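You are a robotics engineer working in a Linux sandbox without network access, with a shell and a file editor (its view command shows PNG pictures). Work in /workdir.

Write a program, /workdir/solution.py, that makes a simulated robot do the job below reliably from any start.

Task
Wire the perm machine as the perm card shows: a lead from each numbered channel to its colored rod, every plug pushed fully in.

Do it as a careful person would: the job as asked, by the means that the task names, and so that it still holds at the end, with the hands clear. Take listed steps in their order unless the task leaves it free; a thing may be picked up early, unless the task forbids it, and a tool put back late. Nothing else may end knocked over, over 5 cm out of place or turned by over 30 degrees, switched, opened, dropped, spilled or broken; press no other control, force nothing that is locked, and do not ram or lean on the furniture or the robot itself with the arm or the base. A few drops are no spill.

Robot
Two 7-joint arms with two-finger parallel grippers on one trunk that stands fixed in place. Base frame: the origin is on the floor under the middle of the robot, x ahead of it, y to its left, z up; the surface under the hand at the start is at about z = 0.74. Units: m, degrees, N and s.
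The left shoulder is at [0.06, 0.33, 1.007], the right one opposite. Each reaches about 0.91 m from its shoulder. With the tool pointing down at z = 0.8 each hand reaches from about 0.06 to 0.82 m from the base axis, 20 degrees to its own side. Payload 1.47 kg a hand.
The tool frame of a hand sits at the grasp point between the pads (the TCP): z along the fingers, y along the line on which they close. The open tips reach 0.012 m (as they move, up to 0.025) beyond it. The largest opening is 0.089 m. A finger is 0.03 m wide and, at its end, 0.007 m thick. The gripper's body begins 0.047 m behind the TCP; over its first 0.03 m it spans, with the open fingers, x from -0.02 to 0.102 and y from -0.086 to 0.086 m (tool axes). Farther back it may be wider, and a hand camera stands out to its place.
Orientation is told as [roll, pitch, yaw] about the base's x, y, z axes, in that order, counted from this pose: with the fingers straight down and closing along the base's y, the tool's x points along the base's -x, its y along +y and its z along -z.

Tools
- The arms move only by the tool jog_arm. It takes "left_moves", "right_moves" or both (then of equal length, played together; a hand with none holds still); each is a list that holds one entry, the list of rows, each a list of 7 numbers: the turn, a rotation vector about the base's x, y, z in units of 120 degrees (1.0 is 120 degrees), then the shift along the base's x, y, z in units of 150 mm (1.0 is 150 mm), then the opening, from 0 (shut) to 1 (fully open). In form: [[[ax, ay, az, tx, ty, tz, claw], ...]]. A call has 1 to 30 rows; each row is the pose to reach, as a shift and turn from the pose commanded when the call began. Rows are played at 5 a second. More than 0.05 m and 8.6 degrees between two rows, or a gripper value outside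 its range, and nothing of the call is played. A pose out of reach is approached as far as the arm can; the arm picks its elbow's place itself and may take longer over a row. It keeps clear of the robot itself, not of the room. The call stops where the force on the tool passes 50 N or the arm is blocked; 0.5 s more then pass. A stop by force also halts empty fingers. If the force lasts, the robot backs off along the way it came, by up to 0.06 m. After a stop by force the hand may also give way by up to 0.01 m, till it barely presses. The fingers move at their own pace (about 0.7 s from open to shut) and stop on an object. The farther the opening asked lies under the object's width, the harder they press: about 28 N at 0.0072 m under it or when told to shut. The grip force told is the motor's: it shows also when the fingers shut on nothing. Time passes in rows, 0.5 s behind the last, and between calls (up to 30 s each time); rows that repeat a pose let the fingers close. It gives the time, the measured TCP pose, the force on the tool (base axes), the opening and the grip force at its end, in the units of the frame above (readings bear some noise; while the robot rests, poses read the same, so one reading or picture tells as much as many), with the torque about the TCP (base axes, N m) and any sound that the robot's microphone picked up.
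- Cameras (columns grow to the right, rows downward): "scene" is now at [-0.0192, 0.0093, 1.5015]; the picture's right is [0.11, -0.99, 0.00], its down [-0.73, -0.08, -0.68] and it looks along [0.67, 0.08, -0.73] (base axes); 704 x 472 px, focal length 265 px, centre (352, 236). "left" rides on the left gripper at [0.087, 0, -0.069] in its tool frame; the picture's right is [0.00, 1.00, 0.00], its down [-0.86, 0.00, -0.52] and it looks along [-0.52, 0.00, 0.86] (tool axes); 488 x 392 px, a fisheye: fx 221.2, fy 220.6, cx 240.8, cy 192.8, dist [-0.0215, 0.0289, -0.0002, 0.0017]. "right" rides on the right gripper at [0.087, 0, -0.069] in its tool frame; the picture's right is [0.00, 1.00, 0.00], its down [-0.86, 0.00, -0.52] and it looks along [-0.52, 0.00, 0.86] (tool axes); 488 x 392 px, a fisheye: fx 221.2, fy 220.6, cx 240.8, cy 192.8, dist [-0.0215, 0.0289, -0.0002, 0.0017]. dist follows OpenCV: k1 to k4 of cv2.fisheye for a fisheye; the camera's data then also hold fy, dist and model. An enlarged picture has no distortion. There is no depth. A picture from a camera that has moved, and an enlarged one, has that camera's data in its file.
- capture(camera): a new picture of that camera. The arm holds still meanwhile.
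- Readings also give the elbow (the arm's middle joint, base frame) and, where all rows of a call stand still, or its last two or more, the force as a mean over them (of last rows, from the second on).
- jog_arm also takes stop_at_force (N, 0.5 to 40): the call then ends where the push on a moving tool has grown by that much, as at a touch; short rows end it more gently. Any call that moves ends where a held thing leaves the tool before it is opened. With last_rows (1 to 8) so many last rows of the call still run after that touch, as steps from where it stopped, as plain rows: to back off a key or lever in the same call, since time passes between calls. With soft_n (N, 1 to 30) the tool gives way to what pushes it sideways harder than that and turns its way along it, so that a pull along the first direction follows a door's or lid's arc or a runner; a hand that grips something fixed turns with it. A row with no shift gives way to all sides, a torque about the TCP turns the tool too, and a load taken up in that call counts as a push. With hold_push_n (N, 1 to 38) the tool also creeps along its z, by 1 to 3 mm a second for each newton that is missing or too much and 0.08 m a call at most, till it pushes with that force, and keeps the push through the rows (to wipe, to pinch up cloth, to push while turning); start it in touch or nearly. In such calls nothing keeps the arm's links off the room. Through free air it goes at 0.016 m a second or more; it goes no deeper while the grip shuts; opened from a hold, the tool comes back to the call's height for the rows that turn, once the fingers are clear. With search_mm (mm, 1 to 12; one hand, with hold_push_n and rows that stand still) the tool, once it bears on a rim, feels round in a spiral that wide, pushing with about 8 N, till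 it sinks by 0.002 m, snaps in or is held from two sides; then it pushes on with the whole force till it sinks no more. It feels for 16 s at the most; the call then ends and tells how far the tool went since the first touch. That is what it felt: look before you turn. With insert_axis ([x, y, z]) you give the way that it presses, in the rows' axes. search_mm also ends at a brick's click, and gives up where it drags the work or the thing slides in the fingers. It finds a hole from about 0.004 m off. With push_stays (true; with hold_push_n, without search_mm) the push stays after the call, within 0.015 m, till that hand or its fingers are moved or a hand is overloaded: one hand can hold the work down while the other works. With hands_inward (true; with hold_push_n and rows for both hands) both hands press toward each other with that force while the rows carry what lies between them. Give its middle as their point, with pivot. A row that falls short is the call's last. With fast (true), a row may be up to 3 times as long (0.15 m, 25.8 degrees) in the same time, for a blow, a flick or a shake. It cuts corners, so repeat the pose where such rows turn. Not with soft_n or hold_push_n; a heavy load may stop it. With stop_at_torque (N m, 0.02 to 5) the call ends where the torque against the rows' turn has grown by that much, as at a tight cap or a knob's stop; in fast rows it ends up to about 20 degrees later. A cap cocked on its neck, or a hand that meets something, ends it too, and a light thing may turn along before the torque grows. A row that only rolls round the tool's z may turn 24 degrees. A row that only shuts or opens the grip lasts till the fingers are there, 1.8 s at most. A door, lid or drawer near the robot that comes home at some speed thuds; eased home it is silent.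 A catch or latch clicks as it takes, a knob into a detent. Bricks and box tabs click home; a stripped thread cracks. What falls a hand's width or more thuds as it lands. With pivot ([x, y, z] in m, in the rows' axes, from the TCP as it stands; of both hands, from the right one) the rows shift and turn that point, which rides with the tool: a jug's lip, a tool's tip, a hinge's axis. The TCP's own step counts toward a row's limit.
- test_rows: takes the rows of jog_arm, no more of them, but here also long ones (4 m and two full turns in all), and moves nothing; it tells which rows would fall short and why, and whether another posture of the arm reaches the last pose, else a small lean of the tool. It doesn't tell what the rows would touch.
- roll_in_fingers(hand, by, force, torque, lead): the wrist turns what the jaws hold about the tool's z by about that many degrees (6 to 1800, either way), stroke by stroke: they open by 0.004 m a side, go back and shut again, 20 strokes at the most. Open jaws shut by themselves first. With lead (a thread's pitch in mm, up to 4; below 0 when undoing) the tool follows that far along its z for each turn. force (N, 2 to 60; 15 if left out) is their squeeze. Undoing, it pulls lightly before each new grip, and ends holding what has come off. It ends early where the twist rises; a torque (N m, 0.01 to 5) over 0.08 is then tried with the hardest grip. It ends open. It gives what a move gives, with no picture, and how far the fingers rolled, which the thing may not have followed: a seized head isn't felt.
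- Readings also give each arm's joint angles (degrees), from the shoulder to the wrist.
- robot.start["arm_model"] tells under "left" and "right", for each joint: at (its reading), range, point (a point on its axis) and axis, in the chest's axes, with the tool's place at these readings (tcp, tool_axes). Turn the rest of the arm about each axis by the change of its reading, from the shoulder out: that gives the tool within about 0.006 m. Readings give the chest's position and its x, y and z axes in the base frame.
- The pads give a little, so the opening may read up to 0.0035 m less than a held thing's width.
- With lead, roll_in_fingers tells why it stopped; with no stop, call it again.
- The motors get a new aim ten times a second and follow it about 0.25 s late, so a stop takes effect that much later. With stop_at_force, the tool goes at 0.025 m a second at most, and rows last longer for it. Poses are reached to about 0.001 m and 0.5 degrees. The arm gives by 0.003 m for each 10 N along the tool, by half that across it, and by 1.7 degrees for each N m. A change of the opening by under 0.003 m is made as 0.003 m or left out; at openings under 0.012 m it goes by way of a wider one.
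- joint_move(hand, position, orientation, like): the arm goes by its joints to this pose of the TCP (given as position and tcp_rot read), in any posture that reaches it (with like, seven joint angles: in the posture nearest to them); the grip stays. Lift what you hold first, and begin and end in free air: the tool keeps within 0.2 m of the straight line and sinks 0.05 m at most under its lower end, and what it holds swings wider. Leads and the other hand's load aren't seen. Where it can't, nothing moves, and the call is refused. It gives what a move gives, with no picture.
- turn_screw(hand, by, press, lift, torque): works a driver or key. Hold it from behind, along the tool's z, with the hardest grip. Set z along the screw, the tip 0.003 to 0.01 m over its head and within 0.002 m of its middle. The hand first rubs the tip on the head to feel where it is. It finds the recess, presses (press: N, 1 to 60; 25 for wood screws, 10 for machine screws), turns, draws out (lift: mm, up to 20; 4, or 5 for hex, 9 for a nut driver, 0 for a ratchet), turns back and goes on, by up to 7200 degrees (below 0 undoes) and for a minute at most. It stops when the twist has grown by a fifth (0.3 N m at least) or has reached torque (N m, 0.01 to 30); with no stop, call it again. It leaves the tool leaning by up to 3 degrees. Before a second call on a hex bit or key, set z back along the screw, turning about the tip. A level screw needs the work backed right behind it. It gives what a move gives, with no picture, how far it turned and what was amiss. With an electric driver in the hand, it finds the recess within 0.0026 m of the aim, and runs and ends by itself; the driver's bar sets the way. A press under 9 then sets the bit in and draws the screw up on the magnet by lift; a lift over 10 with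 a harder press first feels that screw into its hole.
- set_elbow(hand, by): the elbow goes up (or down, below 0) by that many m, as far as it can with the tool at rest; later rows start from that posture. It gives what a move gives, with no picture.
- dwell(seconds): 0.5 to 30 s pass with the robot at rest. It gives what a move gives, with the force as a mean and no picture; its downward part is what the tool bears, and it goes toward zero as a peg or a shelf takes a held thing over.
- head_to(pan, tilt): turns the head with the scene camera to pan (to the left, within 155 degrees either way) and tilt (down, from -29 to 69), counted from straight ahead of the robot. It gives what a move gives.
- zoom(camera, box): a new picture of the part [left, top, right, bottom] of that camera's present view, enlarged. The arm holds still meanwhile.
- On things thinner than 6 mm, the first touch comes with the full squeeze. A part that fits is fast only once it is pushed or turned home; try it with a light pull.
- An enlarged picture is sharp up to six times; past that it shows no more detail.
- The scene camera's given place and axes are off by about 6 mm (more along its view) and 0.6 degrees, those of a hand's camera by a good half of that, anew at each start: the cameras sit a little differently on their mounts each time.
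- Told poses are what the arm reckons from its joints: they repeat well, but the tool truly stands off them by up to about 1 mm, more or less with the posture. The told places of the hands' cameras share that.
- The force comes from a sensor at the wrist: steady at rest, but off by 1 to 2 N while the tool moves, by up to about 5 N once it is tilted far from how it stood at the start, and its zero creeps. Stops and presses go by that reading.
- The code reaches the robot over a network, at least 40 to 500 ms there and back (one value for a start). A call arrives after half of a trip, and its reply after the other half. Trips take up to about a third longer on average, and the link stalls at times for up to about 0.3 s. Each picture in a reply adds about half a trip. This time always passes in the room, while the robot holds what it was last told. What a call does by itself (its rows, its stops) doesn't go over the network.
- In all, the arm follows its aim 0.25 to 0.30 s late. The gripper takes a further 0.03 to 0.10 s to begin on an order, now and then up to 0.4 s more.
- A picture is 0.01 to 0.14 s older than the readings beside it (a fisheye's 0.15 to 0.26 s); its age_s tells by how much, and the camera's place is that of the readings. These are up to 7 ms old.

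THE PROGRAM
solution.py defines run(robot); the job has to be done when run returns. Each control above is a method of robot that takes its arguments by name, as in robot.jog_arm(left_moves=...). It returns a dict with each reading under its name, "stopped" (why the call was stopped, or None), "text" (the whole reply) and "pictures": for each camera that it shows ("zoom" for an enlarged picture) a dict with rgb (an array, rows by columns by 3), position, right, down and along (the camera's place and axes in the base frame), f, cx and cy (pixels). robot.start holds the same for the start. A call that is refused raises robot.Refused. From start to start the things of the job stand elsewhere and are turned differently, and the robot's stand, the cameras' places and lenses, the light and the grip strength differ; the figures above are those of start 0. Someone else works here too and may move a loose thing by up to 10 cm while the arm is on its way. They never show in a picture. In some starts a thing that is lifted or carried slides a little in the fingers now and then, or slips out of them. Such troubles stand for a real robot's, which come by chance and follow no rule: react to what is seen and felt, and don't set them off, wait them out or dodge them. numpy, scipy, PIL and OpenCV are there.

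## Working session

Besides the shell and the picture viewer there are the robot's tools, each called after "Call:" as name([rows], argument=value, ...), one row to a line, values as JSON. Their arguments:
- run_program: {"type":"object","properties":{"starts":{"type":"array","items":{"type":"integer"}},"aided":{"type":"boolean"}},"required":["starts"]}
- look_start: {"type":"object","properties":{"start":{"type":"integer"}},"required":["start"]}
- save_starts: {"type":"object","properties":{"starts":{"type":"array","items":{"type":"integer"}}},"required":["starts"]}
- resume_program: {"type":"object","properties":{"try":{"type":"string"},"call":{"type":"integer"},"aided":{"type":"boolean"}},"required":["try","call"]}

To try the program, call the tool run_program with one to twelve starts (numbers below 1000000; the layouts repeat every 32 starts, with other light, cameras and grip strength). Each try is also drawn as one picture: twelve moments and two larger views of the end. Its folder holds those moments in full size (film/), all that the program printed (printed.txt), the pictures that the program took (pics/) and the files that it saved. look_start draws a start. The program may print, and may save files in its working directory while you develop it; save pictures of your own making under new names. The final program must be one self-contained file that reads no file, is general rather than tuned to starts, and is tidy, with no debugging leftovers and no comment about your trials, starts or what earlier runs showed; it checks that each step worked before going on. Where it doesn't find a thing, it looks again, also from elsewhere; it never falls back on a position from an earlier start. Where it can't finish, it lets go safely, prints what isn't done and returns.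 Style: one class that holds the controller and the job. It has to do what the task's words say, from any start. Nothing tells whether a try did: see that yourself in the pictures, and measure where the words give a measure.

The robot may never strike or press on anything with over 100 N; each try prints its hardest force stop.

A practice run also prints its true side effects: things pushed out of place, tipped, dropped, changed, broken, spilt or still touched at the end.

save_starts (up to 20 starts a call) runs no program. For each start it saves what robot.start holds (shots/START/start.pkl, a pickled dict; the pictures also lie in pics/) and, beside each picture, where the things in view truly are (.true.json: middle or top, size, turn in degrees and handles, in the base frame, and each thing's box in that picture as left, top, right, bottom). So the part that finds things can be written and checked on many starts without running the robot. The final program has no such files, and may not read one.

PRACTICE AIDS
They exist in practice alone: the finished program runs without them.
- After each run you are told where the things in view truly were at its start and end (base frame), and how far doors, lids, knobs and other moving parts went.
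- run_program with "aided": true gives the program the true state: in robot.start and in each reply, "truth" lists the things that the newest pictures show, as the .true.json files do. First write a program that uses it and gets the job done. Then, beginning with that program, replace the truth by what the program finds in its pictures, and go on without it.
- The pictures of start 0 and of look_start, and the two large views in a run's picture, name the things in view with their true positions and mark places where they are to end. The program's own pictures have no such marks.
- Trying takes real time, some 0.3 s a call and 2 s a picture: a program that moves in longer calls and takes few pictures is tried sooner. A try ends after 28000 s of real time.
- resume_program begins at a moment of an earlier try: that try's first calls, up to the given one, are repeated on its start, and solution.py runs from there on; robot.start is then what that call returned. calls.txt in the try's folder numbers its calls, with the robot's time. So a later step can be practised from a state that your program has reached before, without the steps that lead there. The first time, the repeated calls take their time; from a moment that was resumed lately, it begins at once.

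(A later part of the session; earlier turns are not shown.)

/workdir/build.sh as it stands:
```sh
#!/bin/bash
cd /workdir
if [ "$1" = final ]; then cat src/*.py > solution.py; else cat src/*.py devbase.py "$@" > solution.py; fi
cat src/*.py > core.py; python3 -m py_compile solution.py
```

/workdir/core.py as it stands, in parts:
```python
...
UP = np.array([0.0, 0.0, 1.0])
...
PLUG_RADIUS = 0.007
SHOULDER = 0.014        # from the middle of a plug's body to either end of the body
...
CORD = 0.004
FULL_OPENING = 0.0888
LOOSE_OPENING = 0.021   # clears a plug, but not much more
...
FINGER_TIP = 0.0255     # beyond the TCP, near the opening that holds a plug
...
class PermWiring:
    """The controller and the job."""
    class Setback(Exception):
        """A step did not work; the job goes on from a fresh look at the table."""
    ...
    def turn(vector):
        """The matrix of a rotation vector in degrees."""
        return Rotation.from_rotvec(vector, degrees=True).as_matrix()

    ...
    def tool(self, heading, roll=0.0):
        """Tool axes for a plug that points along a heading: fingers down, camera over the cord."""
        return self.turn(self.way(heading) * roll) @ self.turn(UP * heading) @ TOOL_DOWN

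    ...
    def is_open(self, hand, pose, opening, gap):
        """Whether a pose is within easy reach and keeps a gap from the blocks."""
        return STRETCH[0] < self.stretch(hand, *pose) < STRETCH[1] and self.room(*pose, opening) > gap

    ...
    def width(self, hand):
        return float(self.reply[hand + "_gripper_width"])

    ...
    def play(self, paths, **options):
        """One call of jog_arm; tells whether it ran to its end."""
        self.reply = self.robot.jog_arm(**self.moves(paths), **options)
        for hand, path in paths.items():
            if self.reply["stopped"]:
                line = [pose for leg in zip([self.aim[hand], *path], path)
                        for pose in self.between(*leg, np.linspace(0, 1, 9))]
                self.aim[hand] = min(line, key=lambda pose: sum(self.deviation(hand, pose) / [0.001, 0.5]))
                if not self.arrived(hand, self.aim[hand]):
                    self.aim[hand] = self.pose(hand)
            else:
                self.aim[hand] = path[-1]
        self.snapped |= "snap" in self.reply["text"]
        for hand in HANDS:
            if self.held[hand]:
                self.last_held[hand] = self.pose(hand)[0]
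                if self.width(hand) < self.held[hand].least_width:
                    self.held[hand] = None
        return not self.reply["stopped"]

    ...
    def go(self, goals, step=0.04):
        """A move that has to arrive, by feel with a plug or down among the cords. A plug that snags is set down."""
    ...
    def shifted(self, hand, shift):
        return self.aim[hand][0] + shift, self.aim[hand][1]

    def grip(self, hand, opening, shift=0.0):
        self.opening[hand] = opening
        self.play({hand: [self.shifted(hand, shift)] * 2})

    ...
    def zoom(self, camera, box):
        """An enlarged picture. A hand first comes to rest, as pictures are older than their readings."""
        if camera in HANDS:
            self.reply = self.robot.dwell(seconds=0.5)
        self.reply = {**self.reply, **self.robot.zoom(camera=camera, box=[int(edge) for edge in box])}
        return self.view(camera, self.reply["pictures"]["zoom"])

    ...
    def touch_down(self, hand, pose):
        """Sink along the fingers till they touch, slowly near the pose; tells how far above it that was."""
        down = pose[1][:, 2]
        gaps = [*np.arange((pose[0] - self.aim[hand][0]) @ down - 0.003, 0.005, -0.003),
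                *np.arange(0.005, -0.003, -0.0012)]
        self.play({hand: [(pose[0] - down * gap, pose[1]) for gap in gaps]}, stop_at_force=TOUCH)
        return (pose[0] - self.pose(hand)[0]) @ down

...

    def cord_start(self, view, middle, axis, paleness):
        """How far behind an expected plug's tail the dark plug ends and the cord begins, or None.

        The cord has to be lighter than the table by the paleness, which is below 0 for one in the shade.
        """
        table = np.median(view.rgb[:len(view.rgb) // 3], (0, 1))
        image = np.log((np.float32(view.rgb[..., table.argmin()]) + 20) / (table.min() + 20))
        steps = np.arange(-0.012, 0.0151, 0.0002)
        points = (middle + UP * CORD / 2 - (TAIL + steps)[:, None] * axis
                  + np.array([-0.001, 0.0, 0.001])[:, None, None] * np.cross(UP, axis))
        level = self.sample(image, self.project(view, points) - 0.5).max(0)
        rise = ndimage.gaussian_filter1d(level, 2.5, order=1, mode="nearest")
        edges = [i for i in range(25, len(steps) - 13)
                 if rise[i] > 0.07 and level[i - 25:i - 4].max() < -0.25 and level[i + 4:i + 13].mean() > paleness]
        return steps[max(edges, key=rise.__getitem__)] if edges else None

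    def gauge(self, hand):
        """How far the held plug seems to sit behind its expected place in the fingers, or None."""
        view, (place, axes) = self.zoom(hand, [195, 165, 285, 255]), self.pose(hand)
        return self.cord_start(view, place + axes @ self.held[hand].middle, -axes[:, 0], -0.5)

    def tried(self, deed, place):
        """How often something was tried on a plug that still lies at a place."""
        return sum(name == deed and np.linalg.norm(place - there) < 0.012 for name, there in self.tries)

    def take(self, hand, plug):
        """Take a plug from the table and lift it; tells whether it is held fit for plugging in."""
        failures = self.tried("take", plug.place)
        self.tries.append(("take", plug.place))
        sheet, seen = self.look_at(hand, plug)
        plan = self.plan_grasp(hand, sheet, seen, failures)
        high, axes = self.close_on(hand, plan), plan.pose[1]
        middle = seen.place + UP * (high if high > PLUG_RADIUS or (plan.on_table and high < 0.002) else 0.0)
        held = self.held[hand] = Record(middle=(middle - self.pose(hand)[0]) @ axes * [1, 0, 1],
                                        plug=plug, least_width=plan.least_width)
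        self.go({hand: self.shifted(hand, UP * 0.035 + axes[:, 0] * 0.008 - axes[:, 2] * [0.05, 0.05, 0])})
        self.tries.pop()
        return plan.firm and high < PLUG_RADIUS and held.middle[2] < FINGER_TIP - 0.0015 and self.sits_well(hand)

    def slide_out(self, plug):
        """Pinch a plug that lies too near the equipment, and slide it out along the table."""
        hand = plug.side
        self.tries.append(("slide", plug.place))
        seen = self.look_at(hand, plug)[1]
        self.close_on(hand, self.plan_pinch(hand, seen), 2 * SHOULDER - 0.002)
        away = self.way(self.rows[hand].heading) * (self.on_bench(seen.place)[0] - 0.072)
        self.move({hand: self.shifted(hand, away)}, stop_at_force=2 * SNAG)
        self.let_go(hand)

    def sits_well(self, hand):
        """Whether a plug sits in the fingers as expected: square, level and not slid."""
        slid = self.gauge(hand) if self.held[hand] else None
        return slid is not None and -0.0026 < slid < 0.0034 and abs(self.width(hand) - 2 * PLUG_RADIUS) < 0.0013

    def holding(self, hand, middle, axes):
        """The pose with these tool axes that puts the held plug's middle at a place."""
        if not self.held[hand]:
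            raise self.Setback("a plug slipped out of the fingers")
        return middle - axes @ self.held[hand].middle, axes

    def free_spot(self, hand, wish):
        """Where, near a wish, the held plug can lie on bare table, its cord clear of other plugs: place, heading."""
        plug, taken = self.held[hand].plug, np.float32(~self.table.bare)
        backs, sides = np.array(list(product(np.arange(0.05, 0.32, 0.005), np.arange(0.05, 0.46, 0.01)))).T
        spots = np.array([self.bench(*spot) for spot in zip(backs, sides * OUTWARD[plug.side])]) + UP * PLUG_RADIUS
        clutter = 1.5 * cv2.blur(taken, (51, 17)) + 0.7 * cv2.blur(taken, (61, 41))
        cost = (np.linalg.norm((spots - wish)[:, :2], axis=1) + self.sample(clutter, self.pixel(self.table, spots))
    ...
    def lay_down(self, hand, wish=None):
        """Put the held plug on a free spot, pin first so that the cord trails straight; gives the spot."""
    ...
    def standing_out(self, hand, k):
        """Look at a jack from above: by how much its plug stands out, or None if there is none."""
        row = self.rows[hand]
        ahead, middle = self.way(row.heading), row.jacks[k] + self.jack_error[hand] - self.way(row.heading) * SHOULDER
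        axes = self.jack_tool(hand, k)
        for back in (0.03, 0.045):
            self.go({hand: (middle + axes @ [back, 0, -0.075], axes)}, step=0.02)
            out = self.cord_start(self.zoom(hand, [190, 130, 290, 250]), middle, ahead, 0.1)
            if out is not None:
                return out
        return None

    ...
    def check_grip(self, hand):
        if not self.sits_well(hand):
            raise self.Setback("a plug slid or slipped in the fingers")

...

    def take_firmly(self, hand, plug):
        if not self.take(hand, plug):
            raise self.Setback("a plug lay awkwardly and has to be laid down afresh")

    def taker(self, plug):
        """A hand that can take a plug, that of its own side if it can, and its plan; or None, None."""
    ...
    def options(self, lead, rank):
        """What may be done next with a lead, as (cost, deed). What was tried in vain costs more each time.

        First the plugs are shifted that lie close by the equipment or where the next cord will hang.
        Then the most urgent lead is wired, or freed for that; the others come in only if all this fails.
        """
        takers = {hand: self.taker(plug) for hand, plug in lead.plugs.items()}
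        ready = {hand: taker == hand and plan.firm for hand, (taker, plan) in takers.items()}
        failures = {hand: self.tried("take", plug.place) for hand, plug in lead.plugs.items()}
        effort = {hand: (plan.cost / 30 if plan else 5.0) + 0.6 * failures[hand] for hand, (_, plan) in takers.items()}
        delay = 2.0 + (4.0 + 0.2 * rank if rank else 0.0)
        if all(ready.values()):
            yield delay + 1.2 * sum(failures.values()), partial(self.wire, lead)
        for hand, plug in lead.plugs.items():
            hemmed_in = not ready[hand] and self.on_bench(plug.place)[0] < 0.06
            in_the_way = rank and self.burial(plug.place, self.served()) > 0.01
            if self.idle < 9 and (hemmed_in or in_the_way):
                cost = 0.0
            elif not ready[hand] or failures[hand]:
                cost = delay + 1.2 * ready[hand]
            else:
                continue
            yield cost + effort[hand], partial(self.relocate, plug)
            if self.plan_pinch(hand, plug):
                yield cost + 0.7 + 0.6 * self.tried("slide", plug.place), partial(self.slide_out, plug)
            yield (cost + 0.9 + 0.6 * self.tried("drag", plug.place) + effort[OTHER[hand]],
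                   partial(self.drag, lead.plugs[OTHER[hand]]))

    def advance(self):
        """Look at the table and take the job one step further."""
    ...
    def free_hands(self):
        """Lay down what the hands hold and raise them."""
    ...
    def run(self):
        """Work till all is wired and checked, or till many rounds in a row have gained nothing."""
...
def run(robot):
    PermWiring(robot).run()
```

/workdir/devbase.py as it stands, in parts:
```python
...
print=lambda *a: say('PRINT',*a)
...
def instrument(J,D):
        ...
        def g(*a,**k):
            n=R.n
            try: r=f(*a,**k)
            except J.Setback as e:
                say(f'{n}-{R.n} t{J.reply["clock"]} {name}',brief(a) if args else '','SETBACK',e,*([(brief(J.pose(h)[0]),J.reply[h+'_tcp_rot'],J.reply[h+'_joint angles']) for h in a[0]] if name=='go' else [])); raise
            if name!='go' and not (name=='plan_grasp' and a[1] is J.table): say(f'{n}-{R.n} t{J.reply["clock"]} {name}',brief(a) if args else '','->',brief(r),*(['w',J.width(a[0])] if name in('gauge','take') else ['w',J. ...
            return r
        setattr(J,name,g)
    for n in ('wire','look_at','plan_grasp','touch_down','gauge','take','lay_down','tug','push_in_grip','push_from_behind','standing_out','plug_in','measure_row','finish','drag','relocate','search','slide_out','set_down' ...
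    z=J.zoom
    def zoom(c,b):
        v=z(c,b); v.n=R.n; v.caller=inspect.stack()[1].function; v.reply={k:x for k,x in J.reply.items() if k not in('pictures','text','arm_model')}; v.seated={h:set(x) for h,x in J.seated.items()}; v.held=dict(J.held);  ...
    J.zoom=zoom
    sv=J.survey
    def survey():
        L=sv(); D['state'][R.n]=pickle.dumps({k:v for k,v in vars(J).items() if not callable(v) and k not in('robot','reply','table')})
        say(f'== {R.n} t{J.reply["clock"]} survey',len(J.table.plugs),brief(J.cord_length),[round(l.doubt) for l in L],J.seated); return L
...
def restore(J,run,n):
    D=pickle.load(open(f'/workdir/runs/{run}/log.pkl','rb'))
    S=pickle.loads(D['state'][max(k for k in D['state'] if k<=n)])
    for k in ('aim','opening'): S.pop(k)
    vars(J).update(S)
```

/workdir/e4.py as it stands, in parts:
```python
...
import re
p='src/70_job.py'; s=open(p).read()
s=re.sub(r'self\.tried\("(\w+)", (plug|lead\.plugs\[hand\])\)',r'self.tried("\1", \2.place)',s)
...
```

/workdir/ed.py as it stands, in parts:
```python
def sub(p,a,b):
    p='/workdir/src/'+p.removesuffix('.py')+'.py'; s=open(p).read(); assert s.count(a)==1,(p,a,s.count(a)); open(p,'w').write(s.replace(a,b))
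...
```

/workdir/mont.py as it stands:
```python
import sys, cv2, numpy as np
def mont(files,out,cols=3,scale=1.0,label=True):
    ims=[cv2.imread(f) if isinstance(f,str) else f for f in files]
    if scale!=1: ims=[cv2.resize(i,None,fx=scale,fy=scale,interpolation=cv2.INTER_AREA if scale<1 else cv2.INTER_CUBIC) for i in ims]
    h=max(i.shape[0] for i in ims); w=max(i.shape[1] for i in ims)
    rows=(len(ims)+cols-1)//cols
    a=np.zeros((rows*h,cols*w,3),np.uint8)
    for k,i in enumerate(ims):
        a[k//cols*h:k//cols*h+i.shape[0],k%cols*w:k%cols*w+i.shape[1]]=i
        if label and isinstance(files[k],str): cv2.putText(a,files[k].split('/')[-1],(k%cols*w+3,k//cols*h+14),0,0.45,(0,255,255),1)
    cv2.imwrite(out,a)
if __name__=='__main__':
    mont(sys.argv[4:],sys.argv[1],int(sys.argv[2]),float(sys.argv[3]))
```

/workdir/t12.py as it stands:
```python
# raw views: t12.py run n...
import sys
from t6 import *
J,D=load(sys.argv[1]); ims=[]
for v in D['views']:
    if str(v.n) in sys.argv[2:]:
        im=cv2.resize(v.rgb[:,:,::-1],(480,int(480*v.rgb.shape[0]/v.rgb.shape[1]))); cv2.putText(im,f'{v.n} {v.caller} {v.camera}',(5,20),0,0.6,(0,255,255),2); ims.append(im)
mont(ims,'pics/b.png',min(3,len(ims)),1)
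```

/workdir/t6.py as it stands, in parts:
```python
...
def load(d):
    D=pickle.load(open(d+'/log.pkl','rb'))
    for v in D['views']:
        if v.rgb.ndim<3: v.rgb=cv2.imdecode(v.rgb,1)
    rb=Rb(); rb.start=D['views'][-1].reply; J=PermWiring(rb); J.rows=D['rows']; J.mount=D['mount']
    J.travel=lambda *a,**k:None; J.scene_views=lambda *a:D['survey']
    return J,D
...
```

View /workdir/pics/b.png

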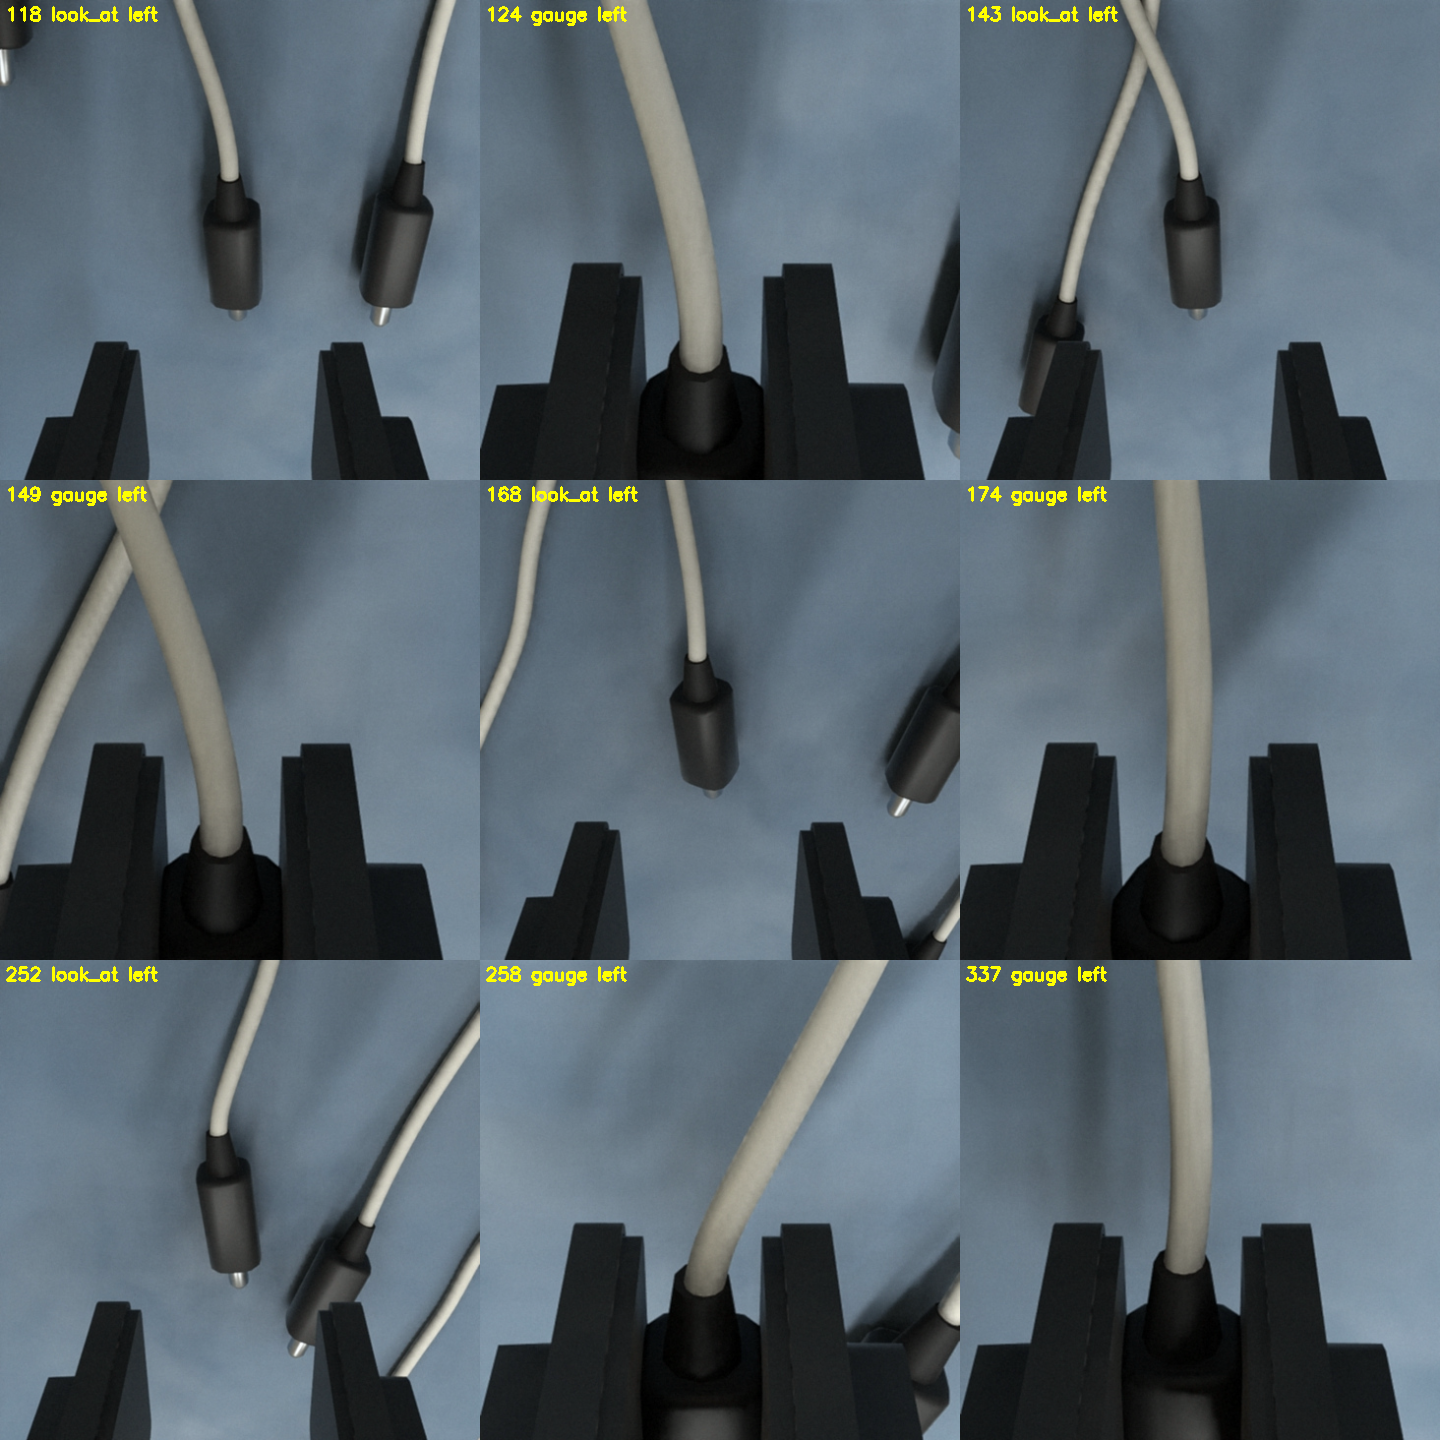

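```bash
cd /workdir; python - <<'E'
import glob,re
for f in sorted(glob.glob('runs/0[34][0-9]_*/log.txt')):
    if f<'runs/036': continue
    out=[]
    for l in open(f):
        m=re.match(r'\d+-(\d+) t\S+ gauge \[(\w+)\] -> (\S+) w (\S+)',l)
        if m:
            v=m[3]
            if v=='None' or not -0.002<float(v)<0.003: out.append(f'{m[1]}{m[2][0]}:{v}/{m[4]}')
    if out: print(f[5:-8],' '.join(out))
E
grep -h "Setback" runs/04[0-4]_*/log.txt runs/043_*/printed.txt | sed 's/PRINT //' | sort | uniq -c
```

```text
039_start10 517r:0.003/0.0137
039_start11 317r:-0.0026/0.0136
039_start13 232r:0.003/0.0136
039_start15 435l:-0.0022/0.0132 450l:-0.0024/0.0132 1011l:-0.0038/0.0136 1062l:None/0.0136 1122l:None/0.0136
040_start4 454l:0.003/0.0132
041_start7 343l:-0.0028/0.0132
042_start33 297l:-0.0056/0.0135 321l:-0.0054/0.0135 346l:None/0.0135
042_start45 547l:0.0062/0.0137
044_start17 124l:-0.0062/0.0137 149l:-0.0062/0.0137 174l:-0.007/0.0148 199l:-0.0054/0.0148 224l:-0.0048/0.0148
     40 Setback: a plug lay awkwardly and has to be laid down afresh
      2 Setback: a plug slid or slipped in the fingers
      8 Setback: the fingers did not close on a plug
      3 Setback: the left and right hand did not get where it was sent
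      2 Setback: the left hand did not get where it was sent
      2 Setback: there is no room for the hand at a plug
```

```bash
cd /workdir && cat src/20_pictures.py | head -60; python - <<'E'
import re
# longest calls of 043_start21, to find the force stop
L=[l.split() for l in open('runs/043_start21/calls.txt')]
print(L[0],L[-1])
E
ls runs/043_start21/film
```

```text
    # ------------------------------------------------------------------ pictures

    def view(self, camera, picture):
        """A picture with its camera's place and axes (right, down, along) as they are told."""
        place = np.array(picture["position"], float)
        if camera in HANDS:
            tcp, axes = self.pose(camera)
            place = tcp + axes @ HAND_CAMERA
        return Record(camera=camera, rgb=picture["rgb"], f=picture["f"], place=place,
                      centre=np.array([picture["cx"], picture["cy"]]),
                      axes=np.column_stack([picture[name] for name in ("right", "down", "along")]))

    def zoom(self, camera, box):
        """An enlarged picture. A hand first comes to rest, as pictures are older than their readings."""
        if camera in HANDS:
            self.reply = self.robot.dwell(seconds=0.5)
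        self.reply = {**self.reply, **self.robot.zoom(camera=camera, box=[int(edge) for edge in box])}
        return self.view(camera, self.reply["pictures"]["zoom"])

    def eye(self, view, mount=None):
        """The place and axes of a view's camera, corrected for how it sits on its mount."""
        mount = self.mount[view.camera] if mount is None else mount
        return view.place + view.axes @ mount[:3], view.axes @ self.turn(mount[3:])

    def project(self, view, points, mount=None):
        place, axes = self.eye(view, mount)
        local = (points - place) @ axes
        return view.centre + view.f * local[..., :2] / np.maximum(local[..., 2:], 1e-3)

    def sheet(self, views, middle, right, down, size, grain):
        """Lay pictures on a plane; grain is the size of a pixel there."""
        columns, lines = (int(length / grain) | 1 for length in size)
        sheet = Record(right=right, down=down, grain=grain, eye=self.eye(views[0])[0],
                       origin=middle - (right * (columns - 1) + down * (lines - 1)) * grain / 2)
        points = self.point(sheet, np.dstack(np.meshgrid(np.arange(columns), np.arange(lines))))
        total, weights = np.zeros((lines, columns, 3), np.float32), np.zeros((lines, columns), np.float32)
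        for view in views:
            pixels = np.float32(self.project(view, points) - 0.5)
            inside = np.minimum(pixels, np.array(view.rgb.shape[1::-1]) - 1 - pixels).min(2)
            weight = np.clip(inside, 0, 30) ** 2
            total += weight[..., None] * cv2.remap(np.float32(view.rgb), pixels, None, cv2.INTER_LINEAR)
            weights += weight
        sheet.seen, sheet.rgb = weights > 0, total / np.maximum(weights, 1e-6)[..., None]
        return sheet

    def level_sheet(self, views, middle, heading, size, grain):
        """A view from above, with the heading pointing up."""
        return self.sheet(views, middle, self.way(heading - 90), -self.way(heading), size, grain)

    @staticmethod
    def point(sheet, pixels):
        pixels = np.asarray(pixels, float)
        return sheet.origin + sheet.grain * (pixels[..., :1] * sheet.right + pixels[..., 1:] * sheet.down)

    @staticmethod
    def pixel(sheet, points):
        offset = points - sheet.origin
        return np.stack([offset @ sheet.right, offset @ sheet.down], -1) / sheet.grain

    @staticmethod
['1', '2.1', 's', 'joint_move'] ['871', '1625.2', 's', 'joint_move']
00_0s.png
01_48s.png
02_116s.png
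03_197s.png
04_290s.png
05_419s.png
06_626s.png
07_745s.png
08_899s.png
09_1093s.png
10_1389s.png
11_1625s.png
```

```bash
cd /workdir && cat > t22.py <<'E'
# timeline of a final-build run: t22.py run
import sys
L=[l.split() for l in open(sys.argv[1]+'/calls.txt')]
s='';last=0
for n,t,_,name in L:
    t=float(t)
    if name=='capture': s+=f'\n{n} t{t:.0f}: '
    else: s+={'zoom':'z','dwell':'','joint_move':'J','head_to':'H'}.get(name) if name!='jog_arm' else ('.' if t-last<1.7 else str(min(9,int(t-last))))
    last=t
print(s.replace('zzzzzz',''))
E
python t22.py runs/043_start21; cat runs/043_start21/printed.txt
```

```text
JJH
4 t6: 5z.z.z.z.z5J3z.z1z1z.z6J
45 t65: 9z34.2433.26J
66 t116: 92z2343...26J
87 t163: 9z33.2z6.533.26J
112 t224: 9z44.2z.33.26J
135 t275: 9z4.422.26J
154 t318: 9z234J
168 t344: 8z34.2z39933.26J
193 t418: 9z43.2833.2.34J
216 t478: 9z44.2z3z34.2z2.......69z2z....................3z3z.............3z55JJ
302 t631: 9z3422z4z44.2z2.......69z3z.............3z2z.............3z55JJ
381 t774: 8z33.2z3z4422z2.......28z433.2.3433.2.244JJ
436 t899: 9z43.2z3z44.2z11......58z2z.............3z2z.............3z55JJ
515 t1038: 8z44.2z3z34.2z22.......39z3z............3z3z1............3z55JJ
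594 t1175: 9z44.2z3z33.2z3.......19z2z............3z2z.............3z55JJ
672 t1317: 7z33.2z3z43.2z2.........9z3z.............3z3z1.............3z55JJ
753 t1452: 6z34.2z2z34.2z3........8z2z............3z3z............3z.z.z.z.z.z.z.z5J2z.z.z.z.z.z.z5J
Setback: there is no room for the hand at a plug
Setback: a plug lay awkwardly and has to be laid down afresh
Setback: a plug slid or slipped in the fingers
All leads are wired as the card shows.
```

```bash
cd /workdir && P=runs/043_start21/pics; python - <<'E'
import glob,os
L=[l.split() for l in open('runs/043_start21/calls.txt')]
pics=sorted(glob.glob('runs/043_start21/pics/*_zoom.png'))
zs=[int(l[0]) for l in L if l[3]=='zoom']
print(len(pics),len(zs))
m=dict(zip(zs,pics))
sel=[n for n in zs if (160<n<166 or 199<n<214 or 222<n<300 or 387<n<434)]
print(sel)
open('/tmp/sel','w').write(' '.join(m[n] for n in sel))
for l in L[250:284]: print(l[0],l[1],l[3],end=' | ')
E
python mont.py pics/a.png 6 0.5 $(cat /tmp/sel)
```

```text
205 205
[163, 202, 225, 231, 234, 240, 252, 255, 278, 281, 297, 390, 396, 399, 405, 417]
251 557.8 dwell | 252 558.1 zoom | 253 561.0 jog_arm | 254 562.3 dwell | 255 562.6 zoom | 256 564.1 jog_arm | 257 565.1 jog_arm | 258 566.1 jog_arm | 259 567.2 jog_arm | 260 568.3 jog_arm | 261 569.5 jog_arm | 262 570.8 jog_arm | 263 571.9 jog_arm | 264 572.9 jog_arm | 265 574.0 jog_arm | 266 575.0 jog_arm | 267 576.0 jog_arm | 268 577.1 jog_arm | 269 578.2 jog_arm | 270 579.3 jog_arm | 271 580.3 jog_arm | 272 581.4 jog_arm | 273 582.4 jog_arm | 274 583.7 jog_arm | 275 585.2 jog_arm | 276 588.7 jog_arm | 277 590.0 dwell | 278 590.3 zoom | 279 593.3 jog_arm | 280 594.6 dwell | 281 595.1 zoom | 282 596.5 jog_arm | 283 597.6 jog_arm | 284 598.6 jog_arm | 
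```

View /workdir/pics/a.png

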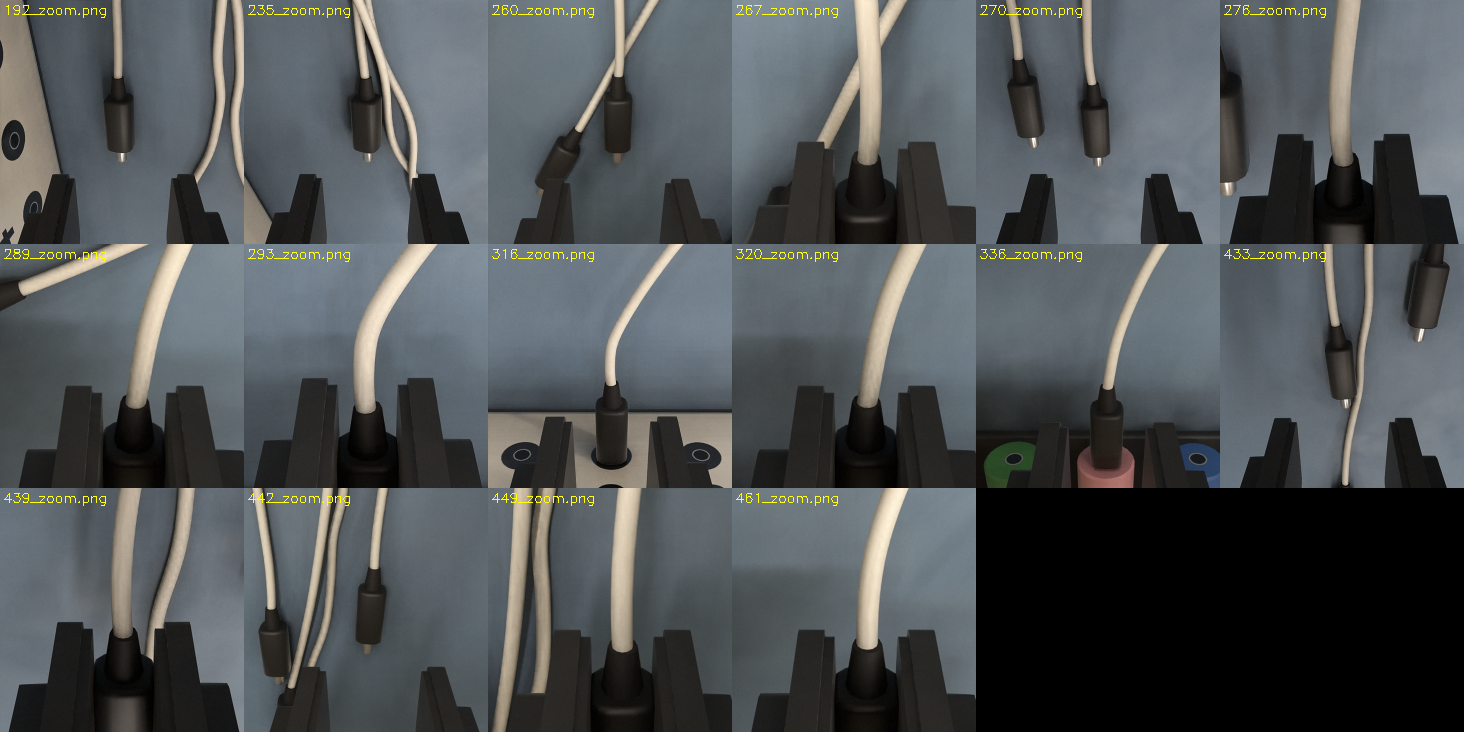

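```bash
cd /workdir && cat ed.py && python - <<'E'
from ed import *
G='src/50_grasp.py'
sub(G,'''    def cord_start(self, view, middle, axis, paleness):
        """How far behind an expected plug's tail the dark plug ends and the cord begins, or None.
''','''    def cord_start(self, view, middle, axis, least, paleness):
        """How far behind an expected plug's tail, from a least value on, the dark plug ends in the cord, or None.
''')
sub(G,"steps = np.arange(-0.012, 0.0151, 0.0002)","steps = np.arange(least - 0.005, 0.0151, 0.0002)")
sub(G,'''        view, (place, axes) = self.zoom(hand, [195, 165, 285, 255]), self.pose(hand)
        return self.cord_start(view, place + axes @ self.held[hand].middle, -axes[:, 0], -0.5)
''','''        if not self.held[hand]:
            return None
        view, (place, axes) = self.zoom(hand, [195, 165, 285, 255]), self.pose(hand)
        return self.cord_start(view, place + axes @ self.held[hand].middle, -axes[:, 0], -0.011, -0.5)
''')
sub(G,'''        """Take a plug from the table and lift it; tells whether it is held fit for plugging in."""''',
'''        """Take a plug from the table and lift it; tells whether the grasp is firm enough for plugging in."""''')
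sub(G,'''        held = self.held[hand] = Record(middle=(middle - self.pose(hand)[0]) @ axes * [1, 0, 1],
                                        plug=plug, least_width=plan.least_width)
        self.go({hand: self.shifted(hand, UP * 0.035 + axes[:, 0] * 0.008 - axes[:, 2] * [0.05, 0.05, 0])})
        self.tries.pop()
        return plan.firm and high < PLUG_RADIUS and held.middle[2] < FINGER_TIP - 0.0015 and self.sits_well(hand)
''','''        held = self.held[hand] = Record(middle=(middle - self.pose(hand)[0]) @ axes * [1, 0, 1],
                                        plug=plug, plan=plan, taken_at=self.aim[hand])
        self.go({hand: self.shifted(hand, UP * 0.035 + axes[:, 0] * 0.008 - axes[:, 2] * [0.05, 0.05, 0])})
        self.tries.pop()
        return plan.firm and high < PLUG_RADIUS and held.middle[2] < FINGER_TIP - 0.0015

    def take_leaning(self, hand, lean):
        """Put back a plug that lay nose down, and take it again with the hand leaning as it does."""
        held = self.held[hand]
        place, axes = held.taken_at
        middle = place + axes @ (held.middle + np.radians(lean) * np.array([0.01, 0.0, -SHOULDER]))
        pose = self.holding(hand, middle, self.turn(axes[:, 1] * lean) @ axes)
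        if self.is_open(hand, pose, held.plan.opening, 0.003):
            self.touch_down(hand, held.taken_at)
            self.held[hand] = None
            self.grip(hand, held.plan.opening)
            self.go({hand: pose})
            self.held[hand] = held
            self.grip(hand, 0.0)
            self.go({hand: (place + UP * 0.035, axes)})

    def take_firmly(self, hand, plug):
        """Take a plug fit for plugging in, or else lay it down afresh. One that seems to sit ahead has its tail up."""
        rejections = self.tried("hold", plug.place)
        slid = self.gauge(hand) if self.take(hand, plug) else None
        if slid is not None and slid < -0.0018:
            self.take_leaning(hand, min((0.001 - slid) / TAIL_UP, 22))
            slid = self.gauge(hand)
        if not self.sits_well(hand, slid):
            if self.held[hand]:
                self.tries += [("hold", self.lay_down(hand))] * (rejections + 1)
            raise self.Setback("a plug lay awkwardly and had to be laid down afresh")
''')
sub(G,'''    def sits_well(self, hand):
        """Whether a plug sits in the fingers as expected: square, level and not slid."""
        slid = self.gauge(hand) if self.held[hand] else None
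        return slid is not None and -0.0026 < slid < 0.0034 and abs(self.width(hand) - 2 * PLUG_RADIUS) < 0.0013
''','''    def sits_well(self, hand, slid):
        """Whether a gauged plug sits square, level and not slid. After many vain rounds a poorer hold will do."""
        slack = 1 + 0.12 * max(self.idle - 12, 0)
        return (slid is not None and abs(slid - 0.0004) < 0.003 * slack
                and abs(self.width(hand) - 2 * PLUG_RADIUS) < 0.0013 * slack)
''')
sub('src/10_motion.py','self.held[hand].least_width','self.held[hand].plan.least_width')
sub('src/60_wire.py','if not self.sits_well(hand):','if not self.sits_well(hand, self.gauge(hand)):')
sub('src/60_wire.py','middle, ahead, 0.1)','middle, ahead, -0.007, 0.1)')
J='src/70_job.py'
sub(J,'''    def take_firmly(self, hand, plug):
        if not self.take(hand, plug):
            raise self.Setback("a plug lay awkwardly and has to be laid down afresh")

''','')
sub(J,'''        failures = {hand: self.tried("take", plug.place) for hand, plug in lead.plugs.items()}''',
'''        failures = {hand: self.tried("take", plug.place) + self.tried("hold", plug.place)
                    for hand, plug in lead.plugs.items()}''')
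sub('src/00_head.py','''FULL_OPENING = 0.0888''','''TAIL_UP = 0.00045       # a held plug seems to sit this far ahead for each degree that it points down
FULL_OPENING = 0.0888''')
sub('devbase.py',"'set_down','close_on','go')","'set_down','close_on','go','take_leaning')")
E
python - <<'E'
import sys; sys.path.insert(0,'/workdir')
import subprocess; subprocess.run('./build.sh',cwd='/workdir')
from core import *
J=PermWiring.__new__(PermWiring)
a=J.tool(90); b=J.turn(a[:,1]*15)@a
print('tool x (to the tail) after lean',b[:,0])
E
cat > dev17.py <<'E'
def body(J):
    restore(J,'044_start17',115); J.idle=0
    for _ in range(1):
        try: J.advance()
        except J.Setback as e: print('Setback',e); J.free_hands()
E
./build.sh dev17.py; awk 'length>120' core.py
```

```text
def sub(p,a,b):
    p='/workdir/src/'+p.removesuffix('.py')+'.py'; s=open(p).read(); assert s.count(a)==1,(p,a,s.count(a)); open(p,'w').write(s.replace(a,b))
def span(p,a,b,new):
    p='/workdir/src/'+p.removesuffix('.py')+'.py'; s=open(p).read(); i=s.index(a); j=s.index(b,i) if b else len(s); open(p,'w').write(s[:i]+new+s[j:])
tool x (to the tail) after lean [-2.14478618e-16 -9.65925826e-01  2.58819045e-01]Traceback (most recent call last):
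  File "<stdin>", line 3, in <module>
  File "/workdir/ed.py", line 2, in sub
    p='/workdir/src/'+p.removesuffix('.py')+'.py'; s=open(p).read(); assert s.count(a)==1,(p,a,s.count(a)); open(p,'w').write(s.replace(a,b))
                                                     ~~~~^^^
FileNotFoundError: [Errno 2] No such file or directory: '/workdir/src/src/50_grasp.py'
```

```bash
cd /workdir && python - <<'E'
from ed import *
G='50_grasp'
sub(G,'''    def cord_start(self, view, middle, axis, paleness):
        """How far behind an expected plug's tail the dark plug ends and the cord begins, or None.
''','''    def cord_start(self, view, middle, axis, least, paleness):
        """How far behind an expected plug's tail, from a least value on, the dark plug ends in the cord, or None.
''')
sub(G,"steps = np.arange(-0.012, 0.0151, 0.0002)","steps = np.arange(least - 0.005, 0.0151, 0.0002)")
sub(G,'''        view, (place, axes) = self.zoom(hand, [195, 165, 285, 255]), self.pose(hand)
        return self.cord_start(view, place + axes @ self.held[hand].middle, -axes[:, 0], -0.5)
''','''        if not self.held[hand]:
            return None
        view, (place, axes) = self.zoom(hand, [195, 165, 285, 255]), self.pose(hand)
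        return self.cord_start(view, place + axes @ self.held[hand].middle, -axes[:, 0], -0.011, -0.5)
''')
sub(G,'''        """Take a plug from the table and lift it; tells whether it is held fit for plugging in."""''',
'''        """Take a plug from the table and lift it; tells whether the grasp is firm enough for plugging in."""''')
sub(G,'''        held = self.held[hand] = Record(middle=(middle - self.pose(hand)[0]) @ axes * [1, 0, 1],
                                        plug=plug, least_width=plan.least_width)
        self.go({hand: self.shifted(hand, UP * 0.035 + axes[:, 0] * 0.008 - axes[:, 2] * [0.05, 0.05, 0])})
        self.tries.pop()
        return plan.firm and high < PLUG_RADIUS and held.middle[2] < FINGER_TIP - 0.0015 and self.sits_well(hand)
''','''        held = self.held[hand] = Record(middle=(middle - self.pose(hand)[0]) @ axes * [1, 0, 1],
                                        plug=plug, plan=plan, taken_at=self.aim[hand])
        self.go({hand: self.shifted(hand, UP * 0.035 + axes[:, 0] * 0.008 - axes[:, 2] * [0.05, 0.05, 0])})
        self.tries.pop()
        return plan.firm and high < PLUG_RADIUS and held.middle[2] < FINGER_TIP - 0.0015

    def take_leaning(self, hand, lean):
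        """Put back a plug that lay nose down, and take it again with the hand leaning as it does."""
        held = self.held[hand]
        place, axes = held.taken_at
        middle = place + axes @ (held.middle + np.radians(lean) * np.array([0.01, 0.0, -SHOULDER]))
        pose = self.holding(hand, middle, self.turn(axes[:, 1] * lean) @ axes)
        if self.is_open(hand, pose, held.plan.opening, 0.003):
            self.touch_down(hand, held.taken_at)
            self.held[hand] = None
            self.grip(hand, held.plan.opening)
            self.go({hand: pose})
            self.held[hand] = held
            self.grip(hand, 0.0)
            self.go({hand: (place + UP * 0.035, axes)})

    def take_firmly(self, hand, plug):
        """Take a plug fit for plugging in, or else lay it down afresh. One that seems to sit ahead has its tail up."""
        rejections = self.tried("hold", plug.place)
        slid = self.gauge(hand) if self.take(hand, plug) else None
        if slid is not None and slid < -0.0018:
            self.take_leaning(hand, min((0.001 - slid) / TAIL_UP, 22))
            slid = self.gauge(hand)
        if not self.sits_well(hand, slid):
            if self.held[hand]:
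                self.tries += [("hold", self.lay_down(hand))] * (rejections + 1)
            raise self.Setback("a plug lay awkwardly and had to be laid down afresh")
''')
sub(G,'''    def sits_well(self, hand):
        """Whether a plug sits in the fingers as expected: square, level and not slid."""
        slid = self.gauge(hand) if self.held[hand] else None
        return slid is not None and -0.0026 < slid < 0.0034 and abs(self.width(hand) - 2 * PLUG_RADIUS) < 0.0013
''','''    def sits_well(self, hand, slid):
        """Whether a gauged plug sits square, level and not slid. After many vain rounds a poorer hold will do."""
        slack = 1 + 0.12 * max(self.idle - 12, 0)
        return (slid is not None and abs(slid - 0.0004) < 0.003 * slack
                and abs(self.width(hand) - 2 * PLUG_RADIUS) < 0.0013 * slack)
''')
sub('10_motion','self.held[hand].least_width','self.held[hand].plan.least_width')
sub('60_wire','if not self.sits_well(hand):','if not self.sits_well(hand, self.gauge(hand)):')
sub('60_wire','middle, ahead, 0.1)','middle, ahead, -0.007, 0.1)')
J='70_job'
sub(J,'''    def take_firmly(self, hand, plug):
        if not self.take(hand, plug):
            raise self.Setback("a plug lay awkwardly and has to be laid down afresh")

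''','')
sub(J,'''        failures = {hand: self.tried("take", plug.place) for hand, plug in lead.plugs.items()}''',
'''        failures = {hand: self.tried("take", plug.place) + self.tried("hold", plug.place)
                    for hand, plug in lead.plugs.items()}''')
sub('00_head','''FULL_OPENING = 0.0888''','''TAIL_UP = 0.00045       # a held plug seems to sit this far ahead for each degree that it points down
FULL_OPENING = 0.0888''')
s=open('devbase.py').read().replace("'set_down','close_on','go')","'set_down','close_on','go','take_leaning')"); open('devbase.py','w').write(s)
E
./build.sh dev17.py; awk 'length>120' core.py; grep -n "least_width" core.py | cut -c1-140
```

```text
234:                if self.width(hand) < self.held[hand].plan.least_width:
936:                                        least_width=2 * radius - 0.005))
950:                return Record(pose=pose, opening=0.038, rise=0.0008, least_width=SHOULDER)
970:        if self.width(hand) < plan.least_width:
```

Call:
resume_program(try="044_start17", call=115, aided=false)

```text
start 17: the program ran to its end; ended at 328 s after 88 calls; force stops 0; side effects: none; picture: runs/045_start17/film.png
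truly, at the start (base frame, m): perm lead middle [0.257, 0.223, 0.742]; perm lead plug middle [0.249, 0.534, 0.747], turned 23.0 degrees; perm lead plug middle [0.265, -0.087, 0.747], turned 21.0 degrees; perm lead middle [0.306, 0.14, 0.742]; perm lead plug middle [0.287, 0.45, 0.747], turned 164.0 degrees; perm lead plug middle [0.326, -0.17, 0.747], turned 22.0 degrees; perm lead middle [0.465, 0.028, 0.742]; perm lead plug middle [0.509, 0.334, 0.747], turned 153.0 degrees; perm lead plug middle [0.416, -0.278, 0.747], turned 8.0 degrees; perm lead middle [0.396, 0.242, 0.742]; perm lead plug middle [0.398, 0.552, 0.747], turned 160.0 degrees; perm lead plug middle [0.394, -0.069, 0.747], turned 94.0 degrees; perm lead middle [0.543, 0.213, 0.742]; perm lead plug middle [0.572, 0.523, 0.747], turned 88.0 degrees; perm lead plug middle [0.513, -0.096, 0.747], turned 155.0 degrees; perm lead middle [0.477, 0.185, 0.744]
truly, at the end (base frame, m): perm lead middle [0.257, 0.223, 0.742]; perm lead plug middle [0.249, 0.534, 0.747], turned 32.0 degrees; perm lead plug middle [0.265, -0.087, 0.747], turned 15.0 degrees; perm lead middle [0.304, 0.14, 0.742]; perm lead plug middle [0.287, 0.45, 0.747], turned 170.0 degrees; perm lead plug middle [0.326, -0.17, 0.747], turned 17.0 degrees; perm lead middle [0.449, 0.065, 0.743]; perm lead plug middle [0.448, 0.375, 0.747], turned 14.0 degrees; perm lead plug middle [0.421, -0.244, 0.747], turned 4.0 degrees; perm lead middle [0.407, 0.24, 0.742]; perm lead plug middle [0.398, 0.549, 0.747], turned 171.0 degrees; perm lead plug middle [0.394, -0.069, 0.747], turned 164.0 degrees; perm lead middle [0.397, 0.084, 0.753]; perm lead plug middle [0.545, 0.225, 0.779], turned 7.0 degrees; perm lead plug middle [0.546,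 -0.055, 0.78], turned 85.0 degrees; perm lead middle [0.469, 0.186, 0.744]
```

```bash
cd /workdir && cut -c1-210 runs/045_start17/log.txt | head -50; python t12.py runs/045_start17 $(python - <<'E'
import pickle,sys
sys.path.insert(0,'/workdir')
D=pickle.load(open('/workdir/runs/045_start17/log.pkl','rb'))
print(' '.join(str(v.n) for v in D['views'] if v.camera=='left'))
E
)
```

```text
== 7 t192.1 survey 14 0.576 [14, 10, 20, 11, 7, 7, 7] {'left': set(), 'right': set()}
7-10 t205.4 look_at [left {place=(0.4393,0.5544,0.7470) score=0.7808 heading=94.01}] -> [img {place=(0.4398,0.5562,0.7470) score=0.8054 heading=97.43}]
10-10 t205.4 plan_grasp  -> {cost=0 firm=True opening=0.021}
11-12 t212.8 touch_down [left [(0.4412,0.5458,0.7655) R]] -> -0.0001
10-13 t214.1 close_on  -> -0.0001 w 0.0137 [ 0.7 -0.3  0.3]
7-14 t216.2 take [left {place=(0.4393,0.5544,0.7470) score=0.7808 heading=94.01}] -> True w 0.0137
14-16 t217.2 gauge [left] -> -0.0072 w 0.0137
16-17 t221.6 touch_down [left [(0.4412,0.5458,0.7658) R]] -> -0.0002
16-21 t227.2 take_leaning [left 18.22] -> None
21-23 t228.3 gauge [left] -> 0.0006 w 0.0137
23-26 t233.4 look_at [right {place=(0.5171,-0.0499,0.7470) score=0.8427 heading=-89.74}] -> [img {place=(0.5188,-0.0450,0.7470) score=0.8597 heading=-89.64}]
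26-26 t233.4 plan_grasp  -> {cost=4 firm=True opening=0.021}
27-28 t242.7 touch_down [right [(0.5150,-0.0345,0.7682) R]] -> -0.0006991
26-29 t243.9 close_on  -> -0.0006991 w 0.014 [ 0.  -0.2  0. ]
23-30 t246.0 take [right {place=(0.5171,-0.0499,0.7470) score=0.8427 heading=-89.74}] -> True w 0.014
30-32 t247.1 gauge [right] -> 0.0012 w 0.014
   force 38 ['tug', 'wire'] {'left': [0.5, -2.0, 0.0], 'right': [0.0, 1.7, -0.2]}
   force 39 ['tug', 'wire'] {'left': [0.5, -4.0, 0.0], 'right': [0.1, 3.4, -0.2]}
32-40 t258.2 tug [[left right]] -> True
42-44 t278.8 gauge [right] -> 0.001 w 0.014
45-47 t282.7 gauge [left] -> 0.0006 w 0.0137
   ** 56 ['heard: snap']
   push left -2.9/-0 -1.3/1 -0.5/4 0.3/7 1.2/12 2.0/17 4.8/15 6.4/19S 6.5/25 off [0.3 0.1] w 0.0131 [4.3, 17.7, 8.3, 125.4, -3.8, 36.7, -164.8]
48-57 t291.6 push_in_grip [left [(0.5262,0.2247,0.7984) R]] -> home
59-62 t298.0 standing_out [left 5] -> 0.0022
62-65 t303.4 push_from_behind [left 5] -> None
65-68 t307.4 standing_out [left 5] -> 0.002
44-68 t307.4 plug_in [left 5] -> None
69-71 t311.1 gauge [right] -> 0.001 w 0.0137
   ** 82 ['heard: snap']
   push right -1.9/0 0.2/0 1.7/1 2.6/3 3.7/6 5.1/11 5.5/14 6.0/18 6.7/22 11.2/20S 11.1/26 off [-0.7 -0.8] w 0.0137 [3.5, 30.8, 29.2, 109.0, -21.1, 45.0, -135.8]
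72-83 t321.7 push_in_grip [right [(0.5248,-0.0545,0.8015) R]] -> home
85-88 t328.0 standing_out [right 3] -> -0.0004
68-88 t328.0 plug_in [right 3] -> None
7-88 t328.0 wire [{plugs={{place=(0.4393,0.5544,0.7470) score=0.7808 heading=94.01} {place=(0.5171,-0.0499,0.7470) score=0.8427 heading=-89.74}} doubt=14.3}] -> None
END {'left': {5}, 'right': {3}} elbow -0.304 j1 -12.3 rows [array([0.5602, 0.4247, 0.5602, 0.1847]), array([ 0.5593,  0.0651,  0.5595, -0.1741])] {'left': array([ 0.0023,  0.001 ,  0.001 ,  0.0031, -0.0199, -0.
```

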